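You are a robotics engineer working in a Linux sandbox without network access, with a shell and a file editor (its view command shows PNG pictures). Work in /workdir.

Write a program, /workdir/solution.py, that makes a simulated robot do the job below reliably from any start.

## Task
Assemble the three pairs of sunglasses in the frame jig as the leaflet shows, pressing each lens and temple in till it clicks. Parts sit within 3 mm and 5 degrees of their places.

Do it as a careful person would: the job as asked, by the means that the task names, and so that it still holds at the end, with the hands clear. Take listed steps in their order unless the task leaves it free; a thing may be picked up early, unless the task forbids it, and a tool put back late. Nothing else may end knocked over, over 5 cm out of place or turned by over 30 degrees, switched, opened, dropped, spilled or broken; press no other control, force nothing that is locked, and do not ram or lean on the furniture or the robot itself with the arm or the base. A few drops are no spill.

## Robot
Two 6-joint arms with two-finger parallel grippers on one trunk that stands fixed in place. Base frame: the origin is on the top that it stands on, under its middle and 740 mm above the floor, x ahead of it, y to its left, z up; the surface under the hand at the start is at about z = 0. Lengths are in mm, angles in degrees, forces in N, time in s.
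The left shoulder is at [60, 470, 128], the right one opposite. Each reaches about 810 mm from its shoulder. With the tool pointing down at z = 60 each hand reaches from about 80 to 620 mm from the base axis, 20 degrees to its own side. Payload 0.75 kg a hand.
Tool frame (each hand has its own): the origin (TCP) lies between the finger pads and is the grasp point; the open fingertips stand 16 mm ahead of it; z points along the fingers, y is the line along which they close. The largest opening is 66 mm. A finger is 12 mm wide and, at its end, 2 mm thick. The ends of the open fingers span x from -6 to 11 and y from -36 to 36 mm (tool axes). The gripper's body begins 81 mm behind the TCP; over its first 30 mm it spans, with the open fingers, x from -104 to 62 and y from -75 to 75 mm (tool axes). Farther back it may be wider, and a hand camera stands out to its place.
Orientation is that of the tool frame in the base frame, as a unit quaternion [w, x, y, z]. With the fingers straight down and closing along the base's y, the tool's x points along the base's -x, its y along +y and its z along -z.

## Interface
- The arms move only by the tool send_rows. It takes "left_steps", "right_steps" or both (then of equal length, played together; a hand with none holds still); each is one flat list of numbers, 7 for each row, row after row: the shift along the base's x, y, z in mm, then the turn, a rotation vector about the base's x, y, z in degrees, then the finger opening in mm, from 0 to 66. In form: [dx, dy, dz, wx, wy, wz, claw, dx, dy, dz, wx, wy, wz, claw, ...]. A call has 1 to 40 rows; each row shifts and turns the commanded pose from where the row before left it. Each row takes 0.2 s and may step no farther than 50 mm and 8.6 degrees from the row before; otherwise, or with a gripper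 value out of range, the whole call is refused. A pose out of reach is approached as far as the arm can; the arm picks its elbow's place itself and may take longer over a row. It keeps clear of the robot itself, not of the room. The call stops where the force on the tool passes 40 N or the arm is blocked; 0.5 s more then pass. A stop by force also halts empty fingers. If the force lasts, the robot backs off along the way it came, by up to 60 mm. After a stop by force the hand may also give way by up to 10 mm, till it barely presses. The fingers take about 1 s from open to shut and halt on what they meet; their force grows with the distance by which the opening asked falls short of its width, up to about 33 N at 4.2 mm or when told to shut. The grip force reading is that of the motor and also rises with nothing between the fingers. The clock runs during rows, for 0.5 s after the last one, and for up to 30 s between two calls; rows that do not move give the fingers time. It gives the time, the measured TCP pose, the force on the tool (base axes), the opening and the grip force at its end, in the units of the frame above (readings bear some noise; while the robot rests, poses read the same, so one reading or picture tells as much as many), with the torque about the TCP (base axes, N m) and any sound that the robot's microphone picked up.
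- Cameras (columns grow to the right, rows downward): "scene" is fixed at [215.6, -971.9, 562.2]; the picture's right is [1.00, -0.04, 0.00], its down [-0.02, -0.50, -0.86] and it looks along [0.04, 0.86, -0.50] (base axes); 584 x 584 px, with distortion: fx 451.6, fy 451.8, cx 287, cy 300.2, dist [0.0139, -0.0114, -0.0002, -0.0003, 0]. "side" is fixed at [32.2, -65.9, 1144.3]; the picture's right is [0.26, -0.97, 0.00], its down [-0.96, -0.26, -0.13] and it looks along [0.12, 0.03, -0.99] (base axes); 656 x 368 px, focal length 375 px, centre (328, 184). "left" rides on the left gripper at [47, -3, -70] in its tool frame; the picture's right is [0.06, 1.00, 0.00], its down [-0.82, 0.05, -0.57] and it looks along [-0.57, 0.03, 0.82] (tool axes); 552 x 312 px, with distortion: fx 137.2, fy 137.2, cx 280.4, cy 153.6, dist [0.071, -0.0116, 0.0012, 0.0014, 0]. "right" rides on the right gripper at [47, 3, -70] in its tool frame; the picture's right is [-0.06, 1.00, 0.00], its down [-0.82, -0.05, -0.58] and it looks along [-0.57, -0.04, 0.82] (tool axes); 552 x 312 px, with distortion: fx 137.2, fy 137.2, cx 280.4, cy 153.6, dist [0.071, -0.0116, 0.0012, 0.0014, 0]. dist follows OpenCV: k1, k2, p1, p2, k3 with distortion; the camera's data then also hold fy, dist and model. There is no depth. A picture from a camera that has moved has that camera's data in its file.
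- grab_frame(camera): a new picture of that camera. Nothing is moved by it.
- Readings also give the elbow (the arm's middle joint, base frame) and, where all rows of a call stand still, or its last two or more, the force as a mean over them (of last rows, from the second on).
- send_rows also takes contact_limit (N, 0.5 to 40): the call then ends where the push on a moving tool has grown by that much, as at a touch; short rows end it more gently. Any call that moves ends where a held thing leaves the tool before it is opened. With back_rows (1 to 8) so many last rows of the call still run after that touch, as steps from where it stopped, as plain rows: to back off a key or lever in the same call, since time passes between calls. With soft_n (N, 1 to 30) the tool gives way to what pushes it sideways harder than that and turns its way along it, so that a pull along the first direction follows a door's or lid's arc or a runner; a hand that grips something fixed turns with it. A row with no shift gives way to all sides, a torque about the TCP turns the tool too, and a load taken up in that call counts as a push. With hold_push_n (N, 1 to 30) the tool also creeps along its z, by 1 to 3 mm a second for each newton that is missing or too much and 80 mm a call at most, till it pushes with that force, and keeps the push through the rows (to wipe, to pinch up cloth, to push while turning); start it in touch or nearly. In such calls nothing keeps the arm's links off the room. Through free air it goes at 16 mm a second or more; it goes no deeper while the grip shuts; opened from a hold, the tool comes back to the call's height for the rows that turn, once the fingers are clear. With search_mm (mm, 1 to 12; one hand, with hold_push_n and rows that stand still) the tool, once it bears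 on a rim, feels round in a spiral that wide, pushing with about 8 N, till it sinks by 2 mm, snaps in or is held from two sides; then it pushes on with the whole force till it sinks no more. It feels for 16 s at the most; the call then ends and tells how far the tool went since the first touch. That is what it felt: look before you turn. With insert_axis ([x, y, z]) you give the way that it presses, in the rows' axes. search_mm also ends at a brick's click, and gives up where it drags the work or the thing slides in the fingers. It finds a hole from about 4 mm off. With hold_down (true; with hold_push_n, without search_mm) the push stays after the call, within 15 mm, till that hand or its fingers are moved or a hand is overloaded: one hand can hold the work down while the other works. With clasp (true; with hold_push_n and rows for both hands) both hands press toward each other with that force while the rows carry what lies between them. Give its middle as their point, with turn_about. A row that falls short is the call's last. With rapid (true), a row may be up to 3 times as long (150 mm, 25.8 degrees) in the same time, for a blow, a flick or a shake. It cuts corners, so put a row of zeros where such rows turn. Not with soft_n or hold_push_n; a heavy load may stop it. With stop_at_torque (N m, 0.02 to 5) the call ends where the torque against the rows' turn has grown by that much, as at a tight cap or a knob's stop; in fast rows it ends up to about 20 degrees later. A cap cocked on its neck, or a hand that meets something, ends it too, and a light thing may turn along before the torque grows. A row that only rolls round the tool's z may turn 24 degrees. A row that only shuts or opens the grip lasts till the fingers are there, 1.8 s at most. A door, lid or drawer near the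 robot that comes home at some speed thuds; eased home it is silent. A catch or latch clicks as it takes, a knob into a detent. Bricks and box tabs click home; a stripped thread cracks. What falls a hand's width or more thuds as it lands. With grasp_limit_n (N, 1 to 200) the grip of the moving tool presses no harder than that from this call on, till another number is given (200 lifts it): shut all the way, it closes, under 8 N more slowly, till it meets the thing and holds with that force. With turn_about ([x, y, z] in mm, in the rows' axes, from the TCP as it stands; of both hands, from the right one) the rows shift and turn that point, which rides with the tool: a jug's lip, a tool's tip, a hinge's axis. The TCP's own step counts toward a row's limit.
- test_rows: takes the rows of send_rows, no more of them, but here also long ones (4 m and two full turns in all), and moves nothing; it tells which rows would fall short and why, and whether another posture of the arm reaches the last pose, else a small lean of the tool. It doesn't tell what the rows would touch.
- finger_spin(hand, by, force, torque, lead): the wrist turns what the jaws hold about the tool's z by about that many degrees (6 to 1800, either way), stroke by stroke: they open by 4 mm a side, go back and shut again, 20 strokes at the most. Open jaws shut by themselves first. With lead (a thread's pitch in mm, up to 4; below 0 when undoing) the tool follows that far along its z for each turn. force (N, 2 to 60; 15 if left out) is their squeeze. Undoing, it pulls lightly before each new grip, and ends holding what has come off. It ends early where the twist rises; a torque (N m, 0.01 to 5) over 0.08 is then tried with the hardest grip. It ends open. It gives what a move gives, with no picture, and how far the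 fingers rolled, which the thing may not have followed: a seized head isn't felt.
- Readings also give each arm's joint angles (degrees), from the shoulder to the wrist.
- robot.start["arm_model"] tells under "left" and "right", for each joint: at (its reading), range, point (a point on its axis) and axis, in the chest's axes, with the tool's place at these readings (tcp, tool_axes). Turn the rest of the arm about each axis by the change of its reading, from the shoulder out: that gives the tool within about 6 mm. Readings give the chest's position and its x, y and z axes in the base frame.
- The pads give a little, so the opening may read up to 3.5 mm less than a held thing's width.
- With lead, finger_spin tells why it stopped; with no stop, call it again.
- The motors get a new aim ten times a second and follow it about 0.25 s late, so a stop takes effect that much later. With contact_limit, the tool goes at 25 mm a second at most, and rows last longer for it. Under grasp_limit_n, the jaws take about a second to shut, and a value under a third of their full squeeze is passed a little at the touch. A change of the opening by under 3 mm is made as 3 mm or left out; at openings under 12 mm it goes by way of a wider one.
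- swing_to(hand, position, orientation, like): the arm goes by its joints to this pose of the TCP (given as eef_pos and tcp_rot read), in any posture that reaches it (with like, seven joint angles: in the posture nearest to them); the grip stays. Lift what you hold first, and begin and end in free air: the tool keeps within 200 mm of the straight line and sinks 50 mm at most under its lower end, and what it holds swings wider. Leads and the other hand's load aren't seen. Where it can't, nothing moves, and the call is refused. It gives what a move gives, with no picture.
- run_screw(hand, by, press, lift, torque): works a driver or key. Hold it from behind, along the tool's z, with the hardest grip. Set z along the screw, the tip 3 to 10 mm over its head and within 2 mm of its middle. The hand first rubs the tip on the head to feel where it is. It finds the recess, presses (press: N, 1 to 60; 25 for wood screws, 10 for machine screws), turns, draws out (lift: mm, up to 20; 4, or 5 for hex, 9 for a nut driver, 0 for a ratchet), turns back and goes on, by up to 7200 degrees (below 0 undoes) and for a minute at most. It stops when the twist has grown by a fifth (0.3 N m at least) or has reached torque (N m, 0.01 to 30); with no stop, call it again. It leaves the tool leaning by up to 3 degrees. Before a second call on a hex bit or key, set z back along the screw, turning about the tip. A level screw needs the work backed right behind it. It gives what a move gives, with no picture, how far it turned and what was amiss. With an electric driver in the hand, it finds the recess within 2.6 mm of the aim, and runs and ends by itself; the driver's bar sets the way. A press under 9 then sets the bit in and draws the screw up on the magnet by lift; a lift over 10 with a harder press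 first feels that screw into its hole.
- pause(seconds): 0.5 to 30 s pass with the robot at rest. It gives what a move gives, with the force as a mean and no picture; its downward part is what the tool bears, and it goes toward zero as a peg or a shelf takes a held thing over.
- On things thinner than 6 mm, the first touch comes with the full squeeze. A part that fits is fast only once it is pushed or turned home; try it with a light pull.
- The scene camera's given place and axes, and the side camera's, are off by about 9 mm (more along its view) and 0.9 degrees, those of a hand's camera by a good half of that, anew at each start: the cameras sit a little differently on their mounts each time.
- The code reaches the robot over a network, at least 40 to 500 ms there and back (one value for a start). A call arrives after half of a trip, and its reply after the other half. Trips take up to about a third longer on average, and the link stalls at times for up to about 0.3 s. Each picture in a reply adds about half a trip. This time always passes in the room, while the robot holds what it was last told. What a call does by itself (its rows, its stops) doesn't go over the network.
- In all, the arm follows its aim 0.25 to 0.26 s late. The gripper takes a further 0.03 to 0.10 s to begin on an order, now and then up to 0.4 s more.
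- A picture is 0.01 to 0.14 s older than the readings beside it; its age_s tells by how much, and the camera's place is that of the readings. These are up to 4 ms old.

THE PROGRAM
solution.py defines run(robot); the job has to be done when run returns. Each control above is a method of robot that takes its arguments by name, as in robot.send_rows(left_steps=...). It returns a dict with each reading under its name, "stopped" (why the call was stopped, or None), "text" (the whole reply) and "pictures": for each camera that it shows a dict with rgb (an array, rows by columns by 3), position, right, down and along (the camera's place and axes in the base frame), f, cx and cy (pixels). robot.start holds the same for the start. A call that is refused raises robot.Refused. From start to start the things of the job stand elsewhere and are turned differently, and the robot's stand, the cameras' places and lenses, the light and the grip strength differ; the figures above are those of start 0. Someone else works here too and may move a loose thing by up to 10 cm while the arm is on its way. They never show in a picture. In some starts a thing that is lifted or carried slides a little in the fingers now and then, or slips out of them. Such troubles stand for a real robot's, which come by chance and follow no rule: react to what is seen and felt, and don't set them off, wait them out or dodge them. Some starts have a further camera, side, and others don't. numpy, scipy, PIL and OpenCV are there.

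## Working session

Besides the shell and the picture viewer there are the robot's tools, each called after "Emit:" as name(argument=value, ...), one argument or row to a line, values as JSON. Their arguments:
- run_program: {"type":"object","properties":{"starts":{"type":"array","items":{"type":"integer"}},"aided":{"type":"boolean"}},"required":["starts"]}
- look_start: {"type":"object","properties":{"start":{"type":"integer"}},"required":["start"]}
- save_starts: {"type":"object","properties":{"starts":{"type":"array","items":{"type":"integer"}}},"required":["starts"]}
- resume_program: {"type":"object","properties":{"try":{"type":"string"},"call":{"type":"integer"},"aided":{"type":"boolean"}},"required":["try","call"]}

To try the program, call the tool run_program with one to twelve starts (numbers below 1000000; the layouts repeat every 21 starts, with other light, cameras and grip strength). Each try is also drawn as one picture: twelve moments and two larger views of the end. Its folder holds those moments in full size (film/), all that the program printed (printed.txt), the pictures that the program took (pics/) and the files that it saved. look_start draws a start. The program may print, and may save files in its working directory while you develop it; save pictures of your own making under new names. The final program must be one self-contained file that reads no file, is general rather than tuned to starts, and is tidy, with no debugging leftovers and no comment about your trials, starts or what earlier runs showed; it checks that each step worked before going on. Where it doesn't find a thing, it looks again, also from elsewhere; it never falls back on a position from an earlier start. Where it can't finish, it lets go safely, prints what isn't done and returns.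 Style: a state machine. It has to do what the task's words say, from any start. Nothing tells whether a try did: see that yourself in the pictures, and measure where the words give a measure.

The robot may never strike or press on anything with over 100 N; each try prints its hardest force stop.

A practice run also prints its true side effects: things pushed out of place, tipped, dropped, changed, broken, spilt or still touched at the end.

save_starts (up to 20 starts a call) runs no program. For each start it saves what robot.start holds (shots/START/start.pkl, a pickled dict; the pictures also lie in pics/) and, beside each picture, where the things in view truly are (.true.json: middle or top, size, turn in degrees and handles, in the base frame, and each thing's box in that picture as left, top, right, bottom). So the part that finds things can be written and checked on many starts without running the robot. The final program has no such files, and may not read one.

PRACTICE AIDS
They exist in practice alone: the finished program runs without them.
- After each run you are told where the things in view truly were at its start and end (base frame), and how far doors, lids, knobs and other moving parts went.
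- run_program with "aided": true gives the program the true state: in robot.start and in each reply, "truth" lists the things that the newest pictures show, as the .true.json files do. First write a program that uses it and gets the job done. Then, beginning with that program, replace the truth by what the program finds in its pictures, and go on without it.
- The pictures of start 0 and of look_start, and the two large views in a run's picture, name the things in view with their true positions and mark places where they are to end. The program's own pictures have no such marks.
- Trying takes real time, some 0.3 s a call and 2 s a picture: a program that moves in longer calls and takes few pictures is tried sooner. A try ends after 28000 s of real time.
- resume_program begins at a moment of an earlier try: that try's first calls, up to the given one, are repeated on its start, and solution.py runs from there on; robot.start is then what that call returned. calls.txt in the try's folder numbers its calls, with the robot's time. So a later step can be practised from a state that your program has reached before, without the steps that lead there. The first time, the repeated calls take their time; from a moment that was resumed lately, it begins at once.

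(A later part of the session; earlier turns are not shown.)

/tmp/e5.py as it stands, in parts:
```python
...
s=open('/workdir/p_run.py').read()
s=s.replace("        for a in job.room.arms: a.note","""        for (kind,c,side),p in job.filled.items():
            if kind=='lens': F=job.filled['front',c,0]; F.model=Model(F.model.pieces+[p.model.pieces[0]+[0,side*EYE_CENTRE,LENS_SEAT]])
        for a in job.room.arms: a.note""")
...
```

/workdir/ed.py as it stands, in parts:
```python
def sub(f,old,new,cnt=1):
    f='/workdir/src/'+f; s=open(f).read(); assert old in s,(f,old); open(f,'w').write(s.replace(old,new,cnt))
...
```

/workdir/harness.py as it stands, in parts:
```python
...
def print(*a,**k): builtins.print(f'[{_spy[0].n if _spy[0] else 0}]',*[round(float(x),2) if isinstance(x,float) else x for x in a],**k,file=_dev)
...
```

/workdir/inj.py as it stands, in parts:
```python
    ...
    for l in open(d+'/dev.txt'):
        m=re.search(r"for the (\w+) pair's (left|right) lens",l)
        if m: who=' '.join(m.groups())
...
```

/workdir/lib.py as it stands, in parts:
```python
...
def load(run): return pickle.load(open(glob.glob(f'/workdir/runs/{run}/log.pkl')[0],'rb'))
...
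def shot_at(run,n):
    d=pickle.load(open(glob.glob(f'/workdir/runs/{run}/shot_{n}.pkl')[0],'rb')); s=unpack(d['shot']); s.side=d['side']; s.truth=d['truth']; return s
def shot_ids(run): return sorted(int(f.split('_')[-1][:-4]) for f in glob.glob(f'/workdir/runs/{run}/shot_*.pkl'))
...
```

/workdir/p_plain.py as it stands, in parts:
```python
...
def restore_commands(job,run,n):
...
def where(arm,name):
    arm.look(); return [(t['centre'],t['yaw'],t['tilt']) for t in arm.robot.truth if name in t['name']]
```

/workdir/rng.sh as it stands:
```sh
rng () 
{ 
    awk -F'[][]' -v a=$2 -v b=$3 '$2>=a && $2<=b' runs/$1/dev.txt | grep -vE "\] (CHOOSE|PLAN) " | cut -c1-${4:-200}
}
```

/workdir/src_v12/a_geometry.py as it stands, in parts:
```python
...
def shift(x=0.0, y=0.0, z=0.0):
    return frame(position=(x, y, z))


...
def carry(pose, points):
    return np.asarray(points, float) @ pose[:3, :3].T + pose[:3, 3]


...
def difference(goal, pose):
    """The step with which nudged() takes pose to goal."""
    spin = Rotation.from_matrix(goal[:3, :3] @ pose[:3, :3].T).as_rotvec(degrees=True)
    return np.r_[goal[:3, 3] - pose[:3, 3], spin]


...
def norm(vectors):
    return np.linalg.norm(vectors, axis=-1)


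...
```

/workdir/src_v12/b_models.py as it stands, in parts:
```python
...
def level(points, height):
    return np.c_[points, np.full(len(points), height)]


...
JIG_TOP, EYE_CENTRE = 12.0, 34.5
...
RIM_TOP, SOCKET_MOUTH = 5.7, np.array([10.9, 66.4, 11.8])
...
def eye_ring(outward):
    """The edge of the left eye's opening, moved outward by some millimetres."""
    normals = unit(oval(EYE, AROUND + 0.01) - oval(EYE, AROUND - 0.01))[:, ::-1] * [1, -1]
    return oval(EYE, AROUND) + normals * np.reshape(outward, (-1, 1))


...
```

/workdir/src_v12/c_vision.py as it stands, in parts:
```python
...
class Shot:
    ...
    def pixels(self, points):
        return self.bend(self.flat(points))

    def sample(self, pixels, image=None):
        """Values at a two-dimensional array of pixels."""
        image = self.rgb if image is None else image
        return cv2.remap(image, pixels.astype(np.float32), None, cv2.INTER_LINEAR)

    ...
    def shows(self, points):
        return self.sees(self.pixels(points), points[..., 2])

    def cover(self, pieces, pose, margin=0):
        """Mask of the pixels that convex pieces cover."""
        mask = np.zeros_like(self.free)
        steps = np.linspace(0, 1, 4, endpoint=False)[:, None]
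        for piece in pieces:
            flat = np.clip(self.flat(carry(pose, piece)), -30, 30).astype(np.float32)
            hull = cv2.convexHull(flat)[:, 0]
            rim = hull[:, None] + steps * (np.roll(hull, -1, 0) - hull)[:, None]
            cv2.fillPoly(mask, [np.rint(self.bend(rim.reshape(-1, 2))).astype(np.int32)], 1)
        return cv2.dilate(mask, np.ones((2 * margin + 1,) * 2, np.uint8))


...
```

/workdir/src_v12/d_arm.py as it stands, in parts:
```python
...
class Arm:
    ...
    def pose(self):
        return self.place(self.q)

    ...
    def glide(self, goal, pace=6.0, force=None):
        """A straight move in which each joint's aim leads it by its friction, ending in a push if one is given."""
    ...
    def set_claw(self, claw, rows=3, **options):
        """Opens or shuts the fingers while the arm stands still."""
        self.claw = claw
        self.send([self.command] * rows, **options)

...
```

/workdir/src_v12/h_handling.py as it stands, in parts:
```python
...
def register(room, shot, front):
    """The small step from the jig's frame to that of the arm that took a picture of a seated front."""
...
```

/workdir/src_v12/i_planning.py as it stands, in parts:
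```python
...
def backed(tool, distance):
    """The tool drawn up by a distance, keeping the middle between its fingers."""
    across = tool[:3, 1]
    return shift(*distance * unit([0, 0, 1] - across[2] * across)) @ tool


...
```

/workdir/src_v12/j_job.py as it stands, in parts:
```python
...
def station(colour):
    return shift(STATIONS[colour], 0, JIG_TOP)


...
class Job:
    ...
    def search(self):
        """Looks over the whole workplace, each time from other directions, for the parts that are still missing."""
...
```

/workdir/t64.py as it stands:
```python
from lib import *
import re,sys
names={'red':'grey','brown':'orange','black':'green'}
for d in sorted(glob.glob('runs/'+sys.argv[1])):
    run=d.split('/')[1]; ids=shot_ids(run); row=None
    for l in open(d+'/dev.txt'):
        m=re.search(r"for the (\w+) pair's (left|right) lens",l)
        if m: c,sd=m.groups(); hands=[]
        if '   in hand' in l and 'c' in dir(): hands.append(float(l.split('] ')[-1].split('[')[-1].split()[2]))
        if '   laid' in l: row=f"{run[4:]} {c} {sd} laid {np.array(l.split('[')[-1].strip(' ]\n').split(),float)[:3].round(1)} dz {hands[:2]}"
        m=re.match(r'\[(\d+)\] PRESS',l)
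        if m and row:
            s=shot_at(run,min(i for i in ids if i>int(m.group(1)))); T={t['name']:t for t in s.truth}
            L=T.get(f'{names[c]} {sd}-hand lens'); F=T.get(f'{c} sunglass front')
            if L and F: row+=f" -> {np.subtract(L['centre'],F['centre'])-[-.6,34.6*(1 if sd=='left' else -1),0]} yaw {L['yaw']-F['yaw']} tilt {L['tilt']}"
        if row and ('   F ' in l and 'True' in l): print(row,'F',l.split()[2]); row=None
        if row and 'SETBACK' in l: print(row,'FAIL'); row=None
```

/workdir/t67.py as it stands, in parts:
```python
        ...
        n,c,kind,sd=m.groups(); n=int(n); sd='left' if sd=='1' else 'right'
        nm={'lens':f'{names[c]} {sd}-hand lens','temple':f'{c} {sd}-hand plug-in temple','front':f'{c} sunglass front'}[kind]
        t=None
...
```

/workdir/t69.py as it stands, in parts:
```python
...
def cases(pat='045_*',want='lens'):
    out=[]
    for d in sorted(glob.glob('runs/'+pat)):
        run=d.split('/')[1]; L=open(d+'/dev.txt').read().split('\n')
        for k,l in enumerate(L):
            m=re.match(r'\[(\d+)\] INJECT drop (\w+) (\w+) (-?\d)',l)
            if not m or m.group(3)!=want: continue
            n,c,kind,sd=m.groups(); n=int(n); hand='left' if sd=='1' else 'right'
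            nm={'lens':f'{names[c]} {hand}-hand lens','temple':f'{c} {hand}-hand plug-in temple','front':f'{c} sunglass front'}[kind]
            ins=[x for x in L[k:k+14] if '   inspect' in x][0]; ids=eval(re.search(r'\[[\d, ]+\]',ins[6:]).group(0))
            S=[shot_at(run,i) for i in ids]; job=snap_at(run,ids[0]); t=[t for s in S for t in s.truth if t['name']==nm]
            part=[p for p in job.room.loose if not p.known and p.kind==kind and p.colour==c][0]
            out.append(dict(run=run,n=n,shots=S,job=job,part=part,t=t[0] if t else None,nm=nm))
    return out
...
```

```bash
cd /workdir && sed -i "s/l.split('\[')\[-1\].strip(' \]\\\\n').split()/l.split('[')[-1].split(']')[0].split()/" t64.py && python t64.py '047_*' | sed 's/start//; s/  */ /g' | cut -c1-150
```

```text
64 red left laid [0.4 0.5 2.7] dz [0.08, 0.94] -> [-0.4 0.4 -1. ] yaw 0.0 tilt 0 F 16
64 black left laid [0.1 0.7 0.6] dz [-0.18, 0.56] -> [-0.4 0.4 -1. ] yaw 0.0 tilt 0 F 12
64 red right laid [0.2 0.3 4.6] dz [-0.46, -0.2] -> [-0.4 -0.4 -1. ] yaw 0.0 tilt 0 F 16
64 brown right laid [0.4 0. 2.7] dz [0.76, 1.11] -> [-0.4 -0.4 -1. ] yaw 1.0 tilt 0 F 8
64 black right laid [ 0.2 -0.2 2. ] dz [-2.43, 0.19] -> [-0.4 -0.4 -1. ] yaw 0.0 tilt 0 F 8
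66 brown left laid [ 0.3 -0.4 1.7] dz [0.96, -1.06] -> [-0.4 -0.6 -1. ] yaw 0.0 tilt 0 F 12
66 black left laid [-0.1 0.2 3.4] dz [0.39, -1.53] -> [3.6 3.4 0. ] yaw -22.0 tilt 14 FAIL
66 red right laid [-0.1 -0.1 1.9] dz [1.31, 0.88] -> [-0.4 -0.4 -1. ] yaw 0.0 tilt 0 F 20
66 brown right laid [ 0.1 -0.5 2.4] dz [-0.38, -0.95] -> [-0.4 -0.4 -1. ] yaw 0.0 tilt 0 F 16
66 black right laid [0.2 0.5 2.4] dz [-1.05, 0.33] -> [-0.4 -0.4 -1. ] yaw -1.0 tilt 0 F 12
66 black left laid [0.1 0.1 2.2] dz [-0.62, 1.32] -> [-0.4 0.4 -1. ] yaw 0.0 tilt 0 F 16
68 red left laid [0.2 0.2 1.7] dz [0.35, -0.0] -> [-0.4 -0.6 -1. ] yaw -1.0 tilt 0 F 12
68 brown left laid [-0.2 0. 1.3] dz [0.9, 0.34] -> [-0.4 0.4 -1. ] yaw -1.0 tilt 0 F 24
68 black left laid [ 0. -0.3 2.5] dz [0.58, 1.35] -> [-0.4 0.4 -1. ] yaw 1.0 tilt 0 F 16
68 red right laid [0.1 0. 1.2] dz [1.2, 0.8] -> [-0.4 -0.4 -1. ] yaw 0.0 tilt 0 F 16
68 brown right laid [0.5 0.3 3.5] dz [-0.3, -0.33] -> [-0.4 -0.4 -1. ] yaw 0.0 tilt 0 F 16
68 black right laid [ 0.3 -0. 1.7] dz [-0.0, 0.12] -> [-0.4 0.6 -1. ] yaw 0.0 tilt 0 F 8
69 red left laid [0. 0. 3.6] dz [0.62, 0.01] -> [ 0.6 0.4 -1. ] yaw 0.0 tilt 0 F 16
69 brown left laid [-0. 0.5 1.1] dz [0.58, 0.09] -> [-0.4 -0.6 -1. ] yaw 1.0 tilt 0 F 12
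69 black left laid [0. 0.3 4.4] dz [0.47, 0.16] -> [-0.4 0.4 -1. ] yaw -1.0 tilt 0 F 12
69 red right laid [-0.6 0.2 1. ] dz [0.65, -0.06] -> [-0.4 0.6 -1. ] yaw 0.0 tilt 0 F 20
69 brown right laid [0.1 0. 1.3] dz [-0.01, 0.03] -> [-0.4 -0.4 -1. ] yaw 0.0 tilt 0 F 16
69 black right laid [0.1 0.2 3.4] dz [0.04, 0.16] -> [-0.4 0.6 -1. ] yaw -1.0 tilt 0 F 16
73 red left laid [0.2 0.1 0.9] dz [1.11, 0.56] -> [-0.4 -0.6 -1. ] yaw -1.0 tilt 0 F 16
73 brown left laid [0.1 0.4 0.9] dz [0.54, 0.27] -> [-0.4 -0.6 -1. ] yaw 0.0 tilt 0 F 12
73 black left laid [0.3 0.2 3.1] dz [-1.5, -0.19] -> [-0.4 -0.6 -1. ] yaw -1.0 tilt 0 F 16
73 brown right laid [0.2 0.2 4. ] dz [-0.38, -0.61] -> [-0.4 -0.4 -1. ] yaw 1.0 tilt 0 F 12
73 black right laid [0.4 0.6 4.2] dz [-1.93, 0.03] -> [-0.4 -0.4 -1. ] yaw 0.0 tilt 0 F 16
75 red left laid [-0.2 -0.3 0.7] dz [0.58, 0.29] -> [-0.4 0.4 -1. ] yaw 1.0 tilt 0 F 16
75 brown left laid [ 0.2 -0.3 0.4] dz [-0.38, -0.27] -> [-0.4 -0.6 -1. ] yaw 0.0 tilt 0 F 16
75 black left laid [0.5 0. 1.9] dz [-0.57, 0.07] -> [-0.4 0.4 -1. ] yaw 0.0 tilt 0 F 16
75 red right laid [0.3 0.2 2.9] dz [0.05, 0.07] -> [-0.4 -0.4 -1. ] yaw 0.0 tilt 0 F 16
75 brown right laid [0.3 0.1 2.9] dz [-0.99, -0.22] -> [-0.4 -0.4 -1. ] yaw -1.0 tilt 0 F 16
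75 black right laid [0.2 0.7 0.8] dz [-0.0, -0.0] -> [-0.4 -0.4 -1. ] yaw -1.0 tilt 0 F 12
79 red left laid [-0.3 -0.1 1.9] dz [-0.32, -0.06] -> [-0.4 0.4 -1. ] yaw 0.0 tilt 0 F 12
79 brown left laid [-0.3 -0.5 3.1] dz [0.37, 0.83] -> [-0.4 0.4 -1. ] yaw -1.0 tilt 0 F 12
79 black left laid [-0. 0.2 2.7] dz [-0.84, 0.21] -> [-0.4 -0.6 -1. ] yaw 0.0 tilt 0 F 12
79 brown right laid [0.3 0.4 5.8] dz [-0.71, -0.56] -> [-0.4 -0.4 -1. ] yaw 0.0 tilt 0 F 12
79 black right laid [0. 0. 3.4] dz [0.06, 0.31] -> [-0.4 -0.4 -1. ] yaw 0.0 tilt 0 F 8
80 red left laid [0.7 0.3 2.7] dz [-0.62, -0.07] -> [-0.4 0.4 -1. ] yaw 0.0 tilt 0 F 12
80 brown left laid [0.5 0.6 3. ] dz [0.35, 0.41] -> [-0.4 -0.6 -1. ] yaw 0.0 tilt 0 F 16
80 black left laid [0.4 0.7 1.9] dz [-2.31, -0.68] -> [ 1.6 -0.6 0. ] yaw 3.0 tilt 5 F 16
80 red right laid [0.3 0.1 1.2] dz [0.56, 0.23] -> [-0.4 -0.4 -1. ] yaw 0.0 tilt 0 F 16
80 brown right laid [0.1 0.1 1.2] dz [-0.22, -0.15] -> [-0.4 -0.4 -1. ] yaw -1.0 tilt 0 F 8
80 black right laid [-0. 0.1 3.2] dz [0.11, 0.52] -> [-0.4 -0.4 -1. ] yaw -1.0 tilt 0 F 16
81 red left laid [0.4 0.3 4.9] dz [0.96, 1.03] -> [-0.4 -0.6 -1. ] yaw 0.0 tilt 0 F 12
81 brown left laid [0.3 0.1 1.6] dz [0.64, 0.19] -> [-0.4 0.4 -1. ] yaw 0.0 tilt 0 F 12
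81 black left laid [-0.1 -0.2 1.8] dz [-0.48, 0.85] -> [-0.4 -0.6 -1. ] yaw 1.0 tilt 0 F 12
81 red right laid [0.2 0.2 5.7] dz [-0.25, 0.07] -> [-0.4 -0.4 -1. ] yaw 0.0 tilt 0 F 16
81 brown right laid [-0. -0.5 0.4] dz [-0.39, 0.07] -> [-0.4 0.6 -1. ] yaw 1.0 tilt 0 F 8
81 black right laid [-0.1 0.1 4. ] dz [0.44, -0.28] -> [-0.4 -0.4 -1. ] yaw 1.0 tilt 0 F 16
82 red left laid [ 0.2 -0.4 1.2] dz [0.22, -0.01] -> [ 0.6 -15.6 2. ] yaw 27.0 tilt 0 FAIL
82 red left laid [ 0.2 -0.5 1.4] dz [0.27, -0.82] -> [-0.4 0.4 -1. ] yaw 1.0 tilt 0 F 12
82 brown left laid [-0.4 0.3 2.4] dz [1.06, 1.07] -> [-0.4 0.4 -1. ] yaw -1.0 tilt 0 F 12
82 black left laid [0.2 0. 2.5] dz [-1.43, 1.17] -> [-0.4 0.4 -1. ] yaw 0.0 tilt 0 F 16
82 red right laid [ 0. 0.6 -0.7] dz [1.98, -0.18] -> [-0.4 -0.4 -1. ] yaw -1.0 tilt 0 F 20
82 brown right laid [0.4 0.5 6.1] dz [-0.63, 0.31] -> [-0.4 -0.4 -1. ] yaw 0.0 tilt 0 F 12
82 black right laid [0.2 0.3 3.2] dz [-1.48, 0.44] -> [-0.4 0.6 -1. ] yaw 0.0 tilt 0 F 16
```

```bash
cd /workdir && cat harness.py | head -70; grep -n "restore_commands" -A14 p_plain.py | head -40; sed -n 290,297p runs/047_start82/calls.txt | cut -c1-150; . ./rng.sh; rng 047_start66 455 480 130
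```

```text
"""dev only: logging wrapper; exec'd after the sources"""
import pickle,time,os,builtins,traceback
np.set_printoptions(precision=2,suppress=True,linewidth=200)
cv2.setNumThreads(1)
LOG=[]; _dev=open('dev.txt','w',buffering=1); _spy=[None]
def print(*a,**k): builtins.print(f'[{_spy[0].n if _spy[0] else 0}]',*[round(float(x),2) if isinstance(x,float) else x for x in a],**k,file=_dev)
class Spy:
    def __init__(s,robot,n=0): s.r=robot; s.start=robot.start; s.Refused=robot.Refused; s.n=n; s.truth=robot.start.get('truth'); s.t=robot.start.get('t',0); _spy[0]=s
    def __getattr__(s,k):
        f=getattr(s.r,k)
        def g(**kw):
            r=f(**kw); s.n+=1; s.t=r.get('t',s.t)
            if r.get('truth'): s.truth=r['truth']
            if k!='grab_frame': LOG.append(dict(kind=k,n=s.n,kw=kw,r={a:b for a,b in r.items() if a!='pictures'}))
            extra=[l for l in r.get('text','').split('\n') if l and not l.startswith(('t:','left_','right_','chest','stops so far','left joints','right joints'))]
            if k!='grab_frame' and (r.get('stopped') or extra): print(f'   >> t={s.t}','|'.join(extra)[:170])
            return r
        return g
_look=Arm.look
def pack(s):
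    d=dict(s.__dict__); d['rgb']=d['rgb'].astype(np.uint8); return d
def look(self,*a,**k):
    shot=_look(self,*a,**k); shot.n=self.robot.n
    pickle.dump(dict(side=self.side,shot=pack(shot),truth=self.robot.truth),open(f'shot_{shot.n}.pkl','wb')); return shot
Arm.look=look
def dump():
    pickle.dump(LOG,open('log.pkl','wb')); print('cpu',time.process_time(),'t',_spy[0].t)
28:def restore_commands(job,run,n):
29-    for a in job.room.arms:
30-        for e in pickle.load(open(f'/workdir/runs/{run}/log.pkl','rb')):
31-            if e['n']>n: break
32-            kw,r=e['kw'],e['r']
33-            if e['kind']=='swing_to' and kw['hand']==a.side:
34-                w,x,y,z=kw['orientation']; a.command=frame(Rotation.from_quat([x,y,z,w]).as_matrix(),kw['position'])
35-            if a.side+'_steps' in kw:
36-                for row in np.reshape(kw[a.side+'_steps'],(-1,7)): a.command=nudged(a.command,row[:6]); a.claw=row[6]
37-                if r['stopped']:
38-                    w,x,y,z=r[a.side+'_tcp_rot']; a.command=frame(Rotation.from_quat([x,y,z,w]).as_matrix(),r[a.side+'_eef_pos'])
39-        a.adrift=False
40-    job.robot.n=n
41-def where(arm,name):
42-    arm.look(); return [(t['centre'],t['yaw'],t['tilt']) for t in arm.robot.truth if name in t['name']]
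290 567.2 s send_rows
291 568.4 s send_rows
292 569.5 s send_rows
293 570.8 s send_rows
294 572.9 s send_rows
295 574.9 s send_rows
296 575.2 s grab_frame
297 579.4 s send_rows
[456]    descend [0.64 0.75 1.18] [ 0.15 -0.24 -0.2 ] 0.73
[460]    sunk [ 0.49  0.73 -1.73]
[462]    descend [-0.27 -1.53 -0.99] [0.04 0.07 0.22] 1.02
[464]    descend [-0.49 -1.14 -0.57] [-0.19 -0.05 -0.02] 0.96
[471]    sunk [ 0.11 -0.16 -1.73]
[471]    laid [-0.11  0.16  3.37 -0.22  0.15 -0.11] 0.78
[473] PRESS t 859.9 cpu 67.49
[476]    descend [ 0.55 -0.43 -0.73] [-0.19 -0.04  0.08] -5.26
[478]    descend [-0.46  0.   -0.62] [-0.08  0.03  0.4 ] 0.93
[480]    F 4 [-0.58  1.62 -0.35] [0.3, 0.2, 9.8] False
```

```bash
cd /workdir && cat > hook.py <<'E'
def exp(state,job=job):
    k=os.getcwd().split('start')[-1]; n,nm={'82':(293,'grey left'),'66':(471,'green left')}[k]
    restore_commands(job,'047_start'+k,n); arm=min(job.room.arms,key=lambda a:a.pose[2,3]); P=builtins.print
    P(arm.side,arm.opening,arm.reply[arm.side+'_force'],where(arm,nm),where(arm,nm.split()[0].replace('grey','red').replace('green','black')+' sunglass'))
    o=arm.opening
    arm.set_claw(o+3.2,4); P(arm.opening,where(arm,nm))
    arm.set_claw(o+8,4); P(arm.opening,where(arm,nm))
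globals()['EXPERIMENT']=exp
E
echo ok
```

```text
ok
```

Emit:
resume_program(
  try="047_start82",
  call=293,
  aided=true,
)

```text
start 82: the program ran to its end; ended at 577 s after 6 calls; force stops 0; side effects: sun red front is still touched; picture: runs/048_start82/film.png
truly, at the start (base frame, mm): black sunglass front middle [339.0, 26.0, 18.0], turned -20.0 degrees; brown sunglass front middle [241.0, 214.0, 24.0], turned -115.0 degrees; red sunglass front middle [362.0, 323.0, 11.0], turned 148.0 degrees; green left-hand lens middle [423.0, -133.0, 25.0], turned -85.0 degrees; green right-hand lens middle [430.0, -207.0, 25.0], turned -85.0 degrees; orange left-hand lens middle [272.0, -147.0, 25.0], turned -85.0 degrees; orange right-hand lens middle [278.0, -220.0, 25.0], turned -85.0 degrees; grey left-hand lens middle [347.0, -140.0, 25.0], turned -85.0 degrees; grey right-hand lens middle [354.0, -213.0, 25.0], turned -85.0 degrees; black left-hand plug-in temple middle [528.0, -353.0, 3.0], turned 120.0 degrees; black right-hand plug-in temple middle [148.0, -326.0, 3.0], turned -19.0 degrees; brown left-hand plug-in temple middle [124.0, -302.0, 6.0], turned 180.0 degrees; brown right-hand plug-in temple middle [213.0, -144.0, 6.0], turned -112.0 degrees; red left-hand plug-in temple middle [445.0, -384.0, 6.0], turned 62.0 degrees; red right-hand plug-in temple middle [544.0, -289.0, 3.0], turned 151.0 degrees; temple holder middle [375.0, -322.0, 17.0], turned -90.0 degrees
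truly, at the end (base frame, mm): black sunglass front middle [276.0, 20.0, 18.0], turned -90.0 degrees; brown sunglass front middle [355.0, 20.0, 18.0], turned -90.0 degrees; red sunglass front middle [436.0, 21.0, 18.0], turned -90.0 degrees; green left-hand lens middle [423.0, -133.0, 25.0], turned -85.0 degrees; green right-hand lens middle [430.0, -207.0, 25.0], turned -85.0 degrees; orange left-hand lens middle [272.0, -147.0, 25.0], turned -85.0 degrees; orange right-hand lens middle [278.0, -220.0, 25.0], turned -85.0 degrees; grey left-hand lens middle [435.0, 55.0, 17.0], turned -90.0 degrees; grey right-hand lens middle [354.0, -213.0, 25.0], turned -85.0 degrees; black left-hand plug-in temple middle [528.0, -353.0, 3.0], turned 120.0 degrees; black right-hand plug-in temple middle [148.0, -326.0, 3.0], turned -19.0 degrees; brown left-hand plug-in temple middle [124.0, -302.0, 6.0], turned 180.0 degrees; brown right-hand plug-in temple middle [213.0, -144.0, 6.0], turned -112.0 degrees; red left-hand plug-in temple middle [445.0, -384.0, 6.0], turned 62.0 degrees; red right-hand plug-in temple middle [544.0, -289.0, 3.0], turned 151.0 degrees; sunglasses leaflet middle [617.0, 30.0, 133.0], turned -87.0 degrees
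right 34.9 [-5.4, -5.7, 3.4] [([434.0, 54.0, 19.0], -86.0, 0)] [([435.0, 20.0, 18.0], -90.0, 0)]
37.8 [([435.0, 55.0, 17.0], -90.0, 0)]
42.8 [([435.0, 55.0, 17.0], -90.0, 0)]
filled 3 setbacks 1 t 576.2
```

Emit:
resume_program(
  try="047_start66",
  call=471,
  aided=true,
)

```text
start 66: the program ran to its end; ended at 861 s after 6 calls; force stops 1, the hardest at 40 N; side effects: none; picture: runs/049_start66/film.png
truly, at the start (base frame, mm): black sunglass front middle [311.0, -17.0, 18.0], turned 175.0 degrees; brown sunglass front middle [328.0, 274.0, 23.0], turned -180.0 degrees; red sunglass front middle [293.0, 81.0, 24.0], turned 179.0 degrees; green left-hand lens middle [397.0, -138.0, 25.0], turned -85.0 degrees; green right-hand lens middle [404.0, -211.0, 25.0], turned -85.0 degrees; orange left-hand lens middle [246.0, -151.0, 25.0], turned -85.0 degrees; orange right-hand lens middle [253.0, -225.0, 25.0], turned -85.0 degrees; grey left-hand lens middle [322.0, -145.0, 25.0], turned -85.0 degrees; grey right-hand lens middle [328.0, -218.0, 25.0], turned -85.0 degrees; black left-hand plug-in temple middle [156.0, -301.0, 4.0], turned 64.0 degrees; black right-hand plug-in temple middle [413.0, -449.0, 3.0], turned 115.0 degrees; brown left-hand plug-in temple middle [552.0, -243.0, 4.0], turned -117.0 degrees; brown right-hand plug-in temple middle [393.0, -455.0, 12.0], turned 124.0 degrees; red left-hand plug-in temple middle [585.0, -316.0, 4.0], turned -30.0 degrees; red right-hand plug-in temple middle [552.0, -384.0, 3.0], turned 179.0 degrees; lens rest middle [326.0, -181.0, 12.0], turned -85.0 degrees
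truly, at the end (base frame, mm): black sunglass front middle [275.0, 20.0, 18.0], turned -90.0 degrees; brown sunglass front middle [355.0, 19.0, 18.0], turned -90.0 degrees; red sunglass front middle [435.0, 20.0, 18.0], turned -90.0 degrees; green left-hand lens middle [274.0, 55.0, 17.0], turned -89.0 degrees; green right-hand lens middle [404.0, -211.0, 25.0], turned -85.0 degrees; orange left-hand lens middle [354.0, 54.0, 15.0], turned -90.0 degrees; orange right-hand lens middle [253.0, -225.0, 25.0], turned -85.0 degrees; grey left-hand lens middle [434.0, 54.0, 15.0], turned -90.0 degrees; grey right-hand lens middle [328.0, -218.0, 25.0], turned -85.0 degrees; black left-hand plug-in temple middle [156.0, -301.0, 4.0], turned 64.0 degrees; black right-hand plug-in temple middle [413.0, -449.0, 3.0], turned 115.0 degrees; brown left-hand plug-in temple middle [552.0, -243.0, 4.0], turned -117.0 degrees; brown right-hand plug-in temple middle [393.0, -455.0, 12.0], turned 124.0 degrees; red left-hand plug-in temple middle [585.0, -316.0, 4.0], turned -30.0 degrees; red right-hand plug-in temple middle [552.0, -384.0, 3.0], turned 179.0 degrees; front rest middle [323.0, 225.0, 9.0], turned -86.0 degrees
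right 34.7 [0.9, -1.5, 6.3] [([275.0, 53.0, 19.0], -88.0, 7)] [([276.0, 21.0, 18.0], -90.0, 0)]
37.5 [([275.0, 55.0, 17.0], -90.0, 0)]
42.8 [([274.0, 55.0, 17.0], -89.0, 0)]
filled 5 setbacks 4 t 860.6
```

```bash
cd /workdir && cat > hook.py <<'E'
def exp(state,job=job):
    k=os.getcwd().split('start')[-1]; n,nm={'82':(293,'grey left'),'66':(471,'green left')}[k]
    restore_commands(job,'047_start'+k,n); arm=min(job.room.arms,key=lambda a:a.pose[2,3]); P=builtins.print
    o=arm.opening; p=arm.pose
    arm.set_claw(o+8,4); P(arm.opening,where(arm,nm),difference(arm.pose,p))
    arm.glide(backed(arm.pose,28),8); P(where(arm,nm))
globals()['EXPERIMENT']=exp
E
python - <<'E'
from lib import *
for run,ns in (('047_start82',(292,293,294,295)),('047_start66',(470,471,472,473))):
    for e in load(run):
        if e['n'] in ns: print(e['n'],np.reshape(e['kw']['right_steps'],(-1,7))[[0,-1]].round(1).tolist(),e['r']['right_eef_pos'],e['r']['right_force'],e['r']['right_grip_width'])
E
```

```text
292 [[-0.3, 0.1, -1.1, 0.0, 0.0, 0.0, 0.0], [0.0, 0.0, 0.0, 0.0, 0.0, 0.0, 0.0]] [433.7, 45.4, 32.4] [1.0, -1.4, 4.6] 34.9
293 [[0.2, -0.0, 1.1, 0.0, 0.0, 0.0, 0.0], [0.0, 0.0, 0.0, 0.0, 0.0, 0.0, 0.0]] [433.7, 45.4, 32.3] [-4.4, -5.1, 4.3] 34.9
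294 [[0.0, 0.0, 0.0, 0.0, 0.0, 0.0, 42.9], [0.0, 0.0, 0.0, 0.0, 0.0, 0.0, 42.9]] [433.5, 45.7, 32.4] [5.7, 4.6, 2.5] 42.8
295 [[5.8, 2.2, 32.2, 2.1, -2.2, 0.2, 42.9], [0.0, 0.0, 0.0, 0.0, 0.0, 0.0, 42.9]] [433.5, 44.5, 60.6] [-2.3, -1.3, -5.7] 42.8
470 [[-1.0, 0.6, -3.0, 0.0, 0.0, 0.0, 0.0], [0.0, 0.0, 0.0, 0.0, 0.0, 0.0, 0.0]] [273.5, 64.5, 30.9] [-4.7, -13.0, 2.5] 34.7
471 [[1.0, -0.3, -0.3, 0.0, 0.0, 0.0, 0.0], [0.0, 0.0, 0.0, 0.0, 0.0, 0.0, 0.0]] [273.4, 65.2, 31.0] [0.2, -0.4, 6.3] 34.7
472 [[0.0, 0.0, 0.0, 0.0, 0.0, 0.0, 42.7], [0.0, 0.0, 0.0, 0.0, 0.0, 0.0, 42.7]] [275.4, 65.5, 31.1] [-1.4, -5.7, 2.9] 42.6
473 [[2.0, 4.6, 29.5, 2.7, -1.2, 0.0, 42.7], [0.0, 0.0, 0.0, 0.0, 0.0, 0.0, 42.7]] [272.3, 64.7, 58.8] [0.3, -1.9, -6.0] 42.8
```

Emit:
resume_program(
  try="047_start82",
  call=293,
  aided=true,
)

```text
start 82: the program ran to its end; ended at 576 s after 4 calls; force stops 0; side effects: none; picture: runs/050_start82/film.png
truly, at the start (base frame, mm): black sunglass front middle [339.0, 26.0, 18.0], turned -20.0 degrees; brown sunglass front middle [241.0, 214.0, 24.0], turned -115.0 degrees; red sunglass front middle [362.0, 323.0, 11.0], turned 148.0 degrees; green left-hand lens middle [423.0, -133.0, 25.0], turned -85.0 degrees; green right-hand lens middle [430.0, -207.0, 25.0], turned -85.0 degrees; orange left-hand lens middle [272.0, -147.0, 25.0], turned -85.0 degrees; orange right-hand lens middle [278.0, -220.0, 25.0], turned -85.0 degrees; grey left-hand lens middle [347.0, -140.0, 25.0], turned -85.0 degrees; grey right-hand lens middle [354.0, -213.0, 25.0], turned -85.0 degrees; black left-hand plug-in temple middle [528.0, -353.0, 3.0], turned 120.0 degrees; black right-hand plug-in temple middle [148.0, -326.0, 3.0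], turned -19.0 degrees; brown left-hand plug-in temple middle [124.0, -302.0, 6.0], turned 180.0 degrees; brown right-hand plug-in temple middle [213.0, -144.0, 6.0], turned -112.0 degrees; red left-hand plug-in temple middle [445.0, -384.0, 6.0], turned 62.0 degrees; red right-hand plug-in temple middle [544.0, -289.0, 3.0], turned 151.0 degrees; temple holder middle [375.0, -322.0, 17.0], turned -90.0 degrees
truly, at the end (base frame, mm): black sunglass front middle [276.0, 20.0, 18.0], turned -90.0 degrees; brown sunglass front middle [355.0, 20.0, 18.0], turned -90.0 degrees; red sunglass front middle [435.0, 20.0, 18.0], turned -90.0 degrees; green left-hand lens middle [423.0, -133.0, 25.0], turned -85.0 degrees; green right-hand lens middle [430.0, -207.0, 25.0], turned -85.0 degrees; orange left-hand lens middle [272.0, -147.0, 25.0], turned -85.0 degrees; orange right-hand lens middle [278.0, -220.0, 25.0], turned -85.0 degrees; grey left-hand lens middle [434.0, 55.0, 17.0], turned -89.0 degrees; grey right-hand lens middle [354.0, -213.0, 25.0], turned -85.0 degrees; black left-hand plug-in temple middle [528.0, -353.0, 3.0], turned 120.0 degrees; black right-hand plug-in temple middle [148.0, -326.0, 3.0], turned -19.0 degrees; brown left-hand plug-in temple middle [124.0, -302.0, 6.0], turned 180.0 degrees; brown right-hand plug-in temple middle [213.0, -144.0, 6.0], turned -112.0 degrees; red left-hand plug-in temple middle [445.0, -384.0, 6.0], turned 62.0 degrees; red right-hand plug-in temple middle [544.0, -289.0, 3.0], turned 151.0 degrees; sunglasses leaflet middle [617.0, 30.0, 133.0], turned -87.0 degrees
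42.8 [([435.0, 55.0, 17.0], -89.0, 0)] [-0.18  0.3   0.1   0.14 -0.04  0.16]
[([434.0, 55.0, 17.0], -89.0, 0)]
filled 3 setbacks 1 t 575.5
```

Emit:
resume_program(
  try="047_start66",
  call=471,
  aided=true,
)

```text
start 66: the program ran to its end; ended at 861 s after 4 calls; force stops 0; side effects: none; picture: runs/051_start66/film.png
truly, at the start (base frame, mm): black sunglass front middle [311.0, -17.0, 18.0], turned 175.0 degrees; brown sunglass front middle [328.0, 274.0, 23.0], turned -180.0 degrees; red sunglass front middle [293.0, 81.0, 24.0], turned 179.0 degrees; green left-hand lens middle [397.0, -138.0, 25.0], turned -85.0 degrees; green right-hand lens middle [404.0, -211.0, 25.0], turned -85.0 degrees; orange left-hand lens middle [246.0, -151.0, 25.0], turned -85.0 degrees; orange right-hand lens middle [253.0, -225.0, 25.0], turned -85.0 degrees; grey left-hand lens middle [322.0, -145.0, 25.0], turned -85.0 degrees; grey right-hand lens middle [328.0, -218.0, 25.0], turned -85.0 degrees; black left-hand plug-in temple middle [156.0, -301.0, 4.0], turned 64.0 degrees; black right-hand plug-in temple middle [413.0, -449.0, 3.0], turned 115.0 degrees; brown left-hand plug-in temple middle [552.0, -243.0, 4.0], turned -117.0 degrees; brown right-hand plug-in temple middle [393.0, -455.0, 12.0], turned 124.0 degrees; red left-hand plug-in temple middle [585.0, -316.0, 4.0], turned -30.0 degrees; red right-hand plug-in temple middle [552.0, -384.0, 3.0], turned 179.0 degrees; lens rest middle [326.0, -181.0, 12.0], turned -85.0 degrees
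truly, at the end (base frame, mm): black sunglass front middle [276.0, 20.0, 18.0], turned -90.0 degrees; brown sunglass front middle [355.0, 19.0, 18.0], turned -90.0 degrees; red sunglass front middle [435.0, 20.0, 18.0], turned -90.0 degrees; green left-hand lens middle [279.0, 54.0, 17.0], turned -87.0 degrees; green right-hand lens middle [404.0, -211.0, 25.0], turned -85.0 degrees; orange left-hand lens middle [354.0, 54.0, 15.0], turned -90.0 degrees; orange right-hand lens middle [253.0, -225.0, 25.0], turned -85.0 degrees; grey left-hand lens middle [434.0, 54.0, 15.0], turned -90.0 degrees; grey right-hand lens middle [328.0, -218.0, 25.0], turned -85.0 degrees; black left-hand plug-in temple middle [156.0, -301.0, 4.0], turned 64.0 degrees; black right-hand plug-in temple middle [413.0, -449.0, 3.0], turned 115.0 degrees; brown left-hand plug-in temple middle [552.0, -243.0, 4.0], turned -117.0 degrees; brown right-hand plug-in temple middle [393.0, -455.0, 12.0], turned 124.0 degrees; red left-hand plug-in temple middle [585.0, -316.0, 4.0], turned -30.0 degrees; red right-hand plug-in temple middle [552.0, -384.0, 3.0], turned 179.0 degrees; front rest middle [323.0, 225.0, 9.0], turned -86.0 degrees
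42.6 [([280.0, 54.0, 17.0], -87.0, 13)] [ 2.1   0.18 -0.14  0.13 -0.33 -0.03]
[([279.0, 54.0, 17.0], -87.0, 13)]
filled 5 setbacks 4 t 860.3
```

```bash
cd /workdir && sed -n 125,215p src/c_vision.py
```

```text
    light = colours[..., 1]
    if kind == "line":
        flanks = np.minimum(light[:, :-8], light[:, 8:])
        signal = (light[:, :-8] + light[:, 8:] - 2 * light[:, 4:-4]) / (flanks + 20) / 0.06
        signal = signal * (flanks > light[:, 4:-4]) * ~is_mat(colours[:, 4:-4])
    else:
        green, on_mat = greenness(colours), is_mat(colours[:, 8:])
        signal = (green[:, 5:-3] - green[:, 3:-5]) / (0.12 * np.maximum(green[:, 8:], 0) + 1.5) * on_mat
        if kind == "tinted":
            signal = np.maximum(signal, (green[:, 7:-1] - green[:, 1:-7]) / (0.13 * np.maximum(green[:, 8:], 0) + 1.5) * on_mat)
        if kind != "pale":
            signal += (light[:, 5:-3] - light[:, 3:-5]) / (0.1 * light[:, 8:] + 3) * ~on_mat
    before, middle, after = signal[:, :-2], signal[:, 1:-1], signal[:, 2:]
    peak = (middle > before) & (middle >= after) & (middle > 0.4) & shot.sees(lines[:, 5:-5], points[:, 2:])
    fine = 0.25 * (after - before) / np.maximum(2 * middle - before - after, 1e-6)
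    strength = np.where(peak, middle**2 / (middle**2 + 1), 0)
    return points, np.einsum("ni,nij->nj", across, slopes), offsets[5:-5] + peak * fine, strength


class Model:
    """A rigid thing: convex pieces with an outline of some kind, and printed lines."""

    def __init__(self, pieces, kind="dark", lines=None, spacing=3.0):
        self.pieces, self.kind, self.lines, self.spacing = pieces, kind, lines, spacing

    def observe(self, shot, pose, reach):
        """Groups of search lines, each with whether its outline may look swollen by blur."""
        outline = silhouette(shot, self.pieces, pose, self.spacing)
        groups = [(search_lines(shot, *outline, self.kind, reach), 1.0)]
        if self.lines is not None:
            points, tangents = carry(pose, self.lines[0]), self.lines[1] @ pose[:3, :3].T
            groups.append((search_lines(shot, points, tangents, "line", reach), 0.0))
        return [(*group, swells) for group, swells in groups if group is not None]


class Fit:
    def __init__(self, pose, score=0.0, count=0, certainty=np.zeros((6, 6))):
        self.pose, self.score, self.count, self.certainty = pose, score, count, certainty


def fit(observe, pose, prior, widths=(4, 2, 1, 0.7), centre=None):
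    """Pose at which a model's outline lies on the pictures' edges, drawn towards a prior.

    observe(pose, reach) gives the groups of search lines; widths (pixels) go from coarse to fine.
    The score is the share of the outline that found an edge.
    """
    centre = pose if centre is None else centre
    result = Fit(pose)
    for width in widths:
        groups = observe(pose, np.ceil(2.2 * width + 0.4))
        if sum(len(group[0]) for group in groups) < 8:
            return Fit(pose)
        points, slopes, offsets, strength = (np.concatenate([g[k] for g in groups]) for k in range(4))
        swelling = np.concatenate([np.tile(g[4] * row, (len(g[0]), 1))
                                   for g, row in zip(groups, np.eye(len(groups)))])
        jacobian = np.c_[slopes, np.radians(np.cross(points - pose[:3, 3], slopes)), swelling]
        pull = np.eye(jacobian.shape[1]) * 30
        pull[:6, :6] = prior
        goal = np.r_[difference(centre, pose), np.zeros(len(groups))]
        step = np.zeros(len(goal))
        for _ in range(5):
            near = strength * np.exp(-0.5 * ((offsets - (jacobian @ step)[:, None]) / width) ** 2)
            total = near.sum(1)
            target = (near * offsets).sum(1) / (total + 1e-9)
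            found = total / (total + 0.15)
            weighted = jacobian.T * (found / width**2)
            normal = weighted @ jacobian
            step = np.linalg.solve(normal + pull, weighted @ target + pull @ goal)
        pose = nudged(pose, step)
        result = Fit(pose, float(np.minimum(found / 0.8, 1).mean()), len(points), normal[:6, :6])
    return result


# ---------------------------------------------------------------- searching in views from above

class Chart:
    """A level grid of cells on which pictures are laid out as if seen from straight above."""

    def __init__(self, xs, ys, cell):
        self.cell = cell
        self.grid = np.stack(np.meshgrid(np.arange(*xs, cell), np.arange(*ys, cell), indexing="ij"), -1)

    def points(self, height):
        return np.dstack([self.grid, np.full(self.grid.shape[:2], height)])

    def view(self, shot, height, image=None):
        """The picture's values at the cells, and which cells it shows."""
        pixels = shot.pixels(self.points(height))
        return shot.sample(pixels, image), shot.sees(pixels, height)

    def sweep(self, layers, stamps, yaws):
```

```bash
cd /workdir && grep -n "def paleness" -A6 src/*.py | cut -c1-170; python - <<'E'
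from ed import *
sub('c_vision.py','''        for piece in pieces:
            flat = np.clip(self.flat(carry(pose, piece)), -30, 30).astype(np.float32)
            hull = cv2.convexHull(flat)[:, 0]
''','''        for piece in pieces:
            corners = carry(pose, piece)
            if ((corners - self.pose[:3, 3]) @ self.pose[:3, 2]).max() < 1:
                continue
            hull = cv2.convexHull(np.clip(self.flat(corners), -30, 30).astype(np.float32))[:, 0]
''')
E
cat > t75.py <<'E'
from lib import *
import re,sys
names={'red':'grey','brown':'orange','black':'green'}
print=__builtins__.print
g=register.__globals__
rows=[]
for d in sorted(glob.glob('runs/047_*')+glob.glob('runs/045_*')):
    run=d.split('/')[1]; ids=shot_ids(run); laid=False
    for l in open(d+'/dev.txt'):
        m=re.search(r"for the (\w+) pair's (left|right) lens",l)
        if m: c,sd=m.groups()
        if '   laid' in l: laid=True
        m=re.match(r'\[(\d+)\] PRESS',l)
        if m and laid:
            laid=False; n=min(i for i in ids if i>int(m.group(1))); s=shot_at(run,n); T={t['name']:t for t in s.truth}
            L=T.get(f'{names[c]} {sd}-hand lens'); F=T.get(f'{c} sunglass front'); side=1 if sd=='left' else -1
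            off=np.subtract(L['centre'],F['centre'])-[-.6,34.6*side,0] if L and F else np.zeros(3)
            goal=station(c)@shift(0,side*EYE_CENTRE,RIM_TOP-1.5)
            P=carry(goal,level(eye_ring(-2.5)*[1,side],1.2)); px=s.pixels(P); col=s.sample(px[None])[0][s.shows(P)]
            J=carry(goal,level(eye_ring(13)*[1,side],-4)); white=np.median(s.sample(s.pixels(J)[None])[0][s.shows(J)].min(1))
            r=col.min(1)/white
            rows.append((np.mean((r>.72)),run,n,c,sd,off.round(1),len(r),round(white),np.percentile(r,[50,90]).round(2)))
rows.sort(key=lambda r:-r[0])
for r in rows[:16]: print(*r)
print(len(rows)); 
for r in rows[16:]:
    if norm(r[5][:2])>1.5: print('missed',*r)
E
python t75.py
```

```text
src/c_vision.py:246:def paleness(rgb):
src/c_vision.py-247-    """1 on the white and grey fixtures, -1 on the mat, 0 on the rest."""
src/c_vision.py-248-    mat = is_mat(rgb)
src/c_vision.py-249-    return np.where(mat, -1.0, (rgb.min(-1) > 100) * 1.0)
src/c_vision.py-250-
src/c_vision.py-251-
src/c_vision.py-252-def find_fingers(shot, opening):
0.5172413793103449 047_start82 296 red left [  0.6 -15.6   2. ] 29 115 [0.82 1.2 ]
0.3448275862068966 047_start82 453 black left [-0.4  0.4 -1. ] 29 94 [0.34 1.36]
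0.3103448275862069 045_start40 274 red left [-0.4  0.4 -1. ] 29 111 [0.38 1.75]
0.3103448275862069 045_start41 289 red left [ 0.6 -0.6 -1. ] 29 116 [0.37 1.48]
0.3103448275862069 047_start69 410 black left [-0.4  0.4 -1. ] 29 111 [0.31 1.51]
0.3103448275862069 047_start79 277 red left [-0.4  0.4 -1. ] 29 116 [0.41 1.61]
0.27586206896551724 045_start58 305 red left [-0.4 -0.6 -1. ] 29 128 [0.38 1.4 ]
0.2413793103448276 045_start52 400 black left [-0.4 -0.6 -1. ] 29 130 [0.33 1.65]
0.2413793103448276 047_start68 293 red left [-0.4 -0.6 -1. ] 29 125 [0.39 1.49]
0.2413793103448276 047_start73 392 black left [-0.4 -0.6 -1. ] 29 91 [0.31 1.7 ]
0.20689655172413793 045_start38 314 red left [-0.4  0.4 -1. ] 29 125 [0.36 1.17]
0.20689655172413793 045_start41 374 black left [-1.4  0.4 -1. ] 29 99 [0.29 1.58]
0.20689655172413793 045_start41 516 black right [-0.4  0.6 -1. ] 29 93 [0.29 1.58]
0.20689655172413793 047_start79 353 black left [-0.4 -0.6 -1. ] 29 104 [0.31 1.61]
0.1724137931034483 047_start66 413 brown left [-0.4 -0.6 -1. ] 29 105 [0.26 1.24]
0.13793103448275862 047_start80 323 red left [-0.4  0.4 -1. ] 29 113 [0.39 0.95]
99
missed 0.034482758620689655 045_start48 306 red left [0.6 3.4 0. ] 29 106 [0.39 0.43]
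missed 0.0 045_start40 391 black left [-0.4 -1.6  0. ] 29 90 [0.22 0.23]
missed 0.0 045_start40 498 brown right [-1.4 -2.4  1. ] 29 120 [0.18 0.42]
missed 0.0 045_start40 617 brown right [-1.4 -2.4  1. ] 29 118 [0.15 0.41]
missed 0.0 045_start54 544 black left [ 170.6 -186.6   -8. ] 29 118 [0.33 0.52]
missed 0.0 045_start54 641 black left [ 170.6 -186.6   -8. ] 29 127 [0.33 0.37]
missed 0.0 047_start66 474 black left [3.6 3.4 0. ] 29 111 [0.25 0.44]
missed 0.0 047_start80 398 black left [ 1.6 -0.6  0. ] 29 119 [0.3  0.33]
```

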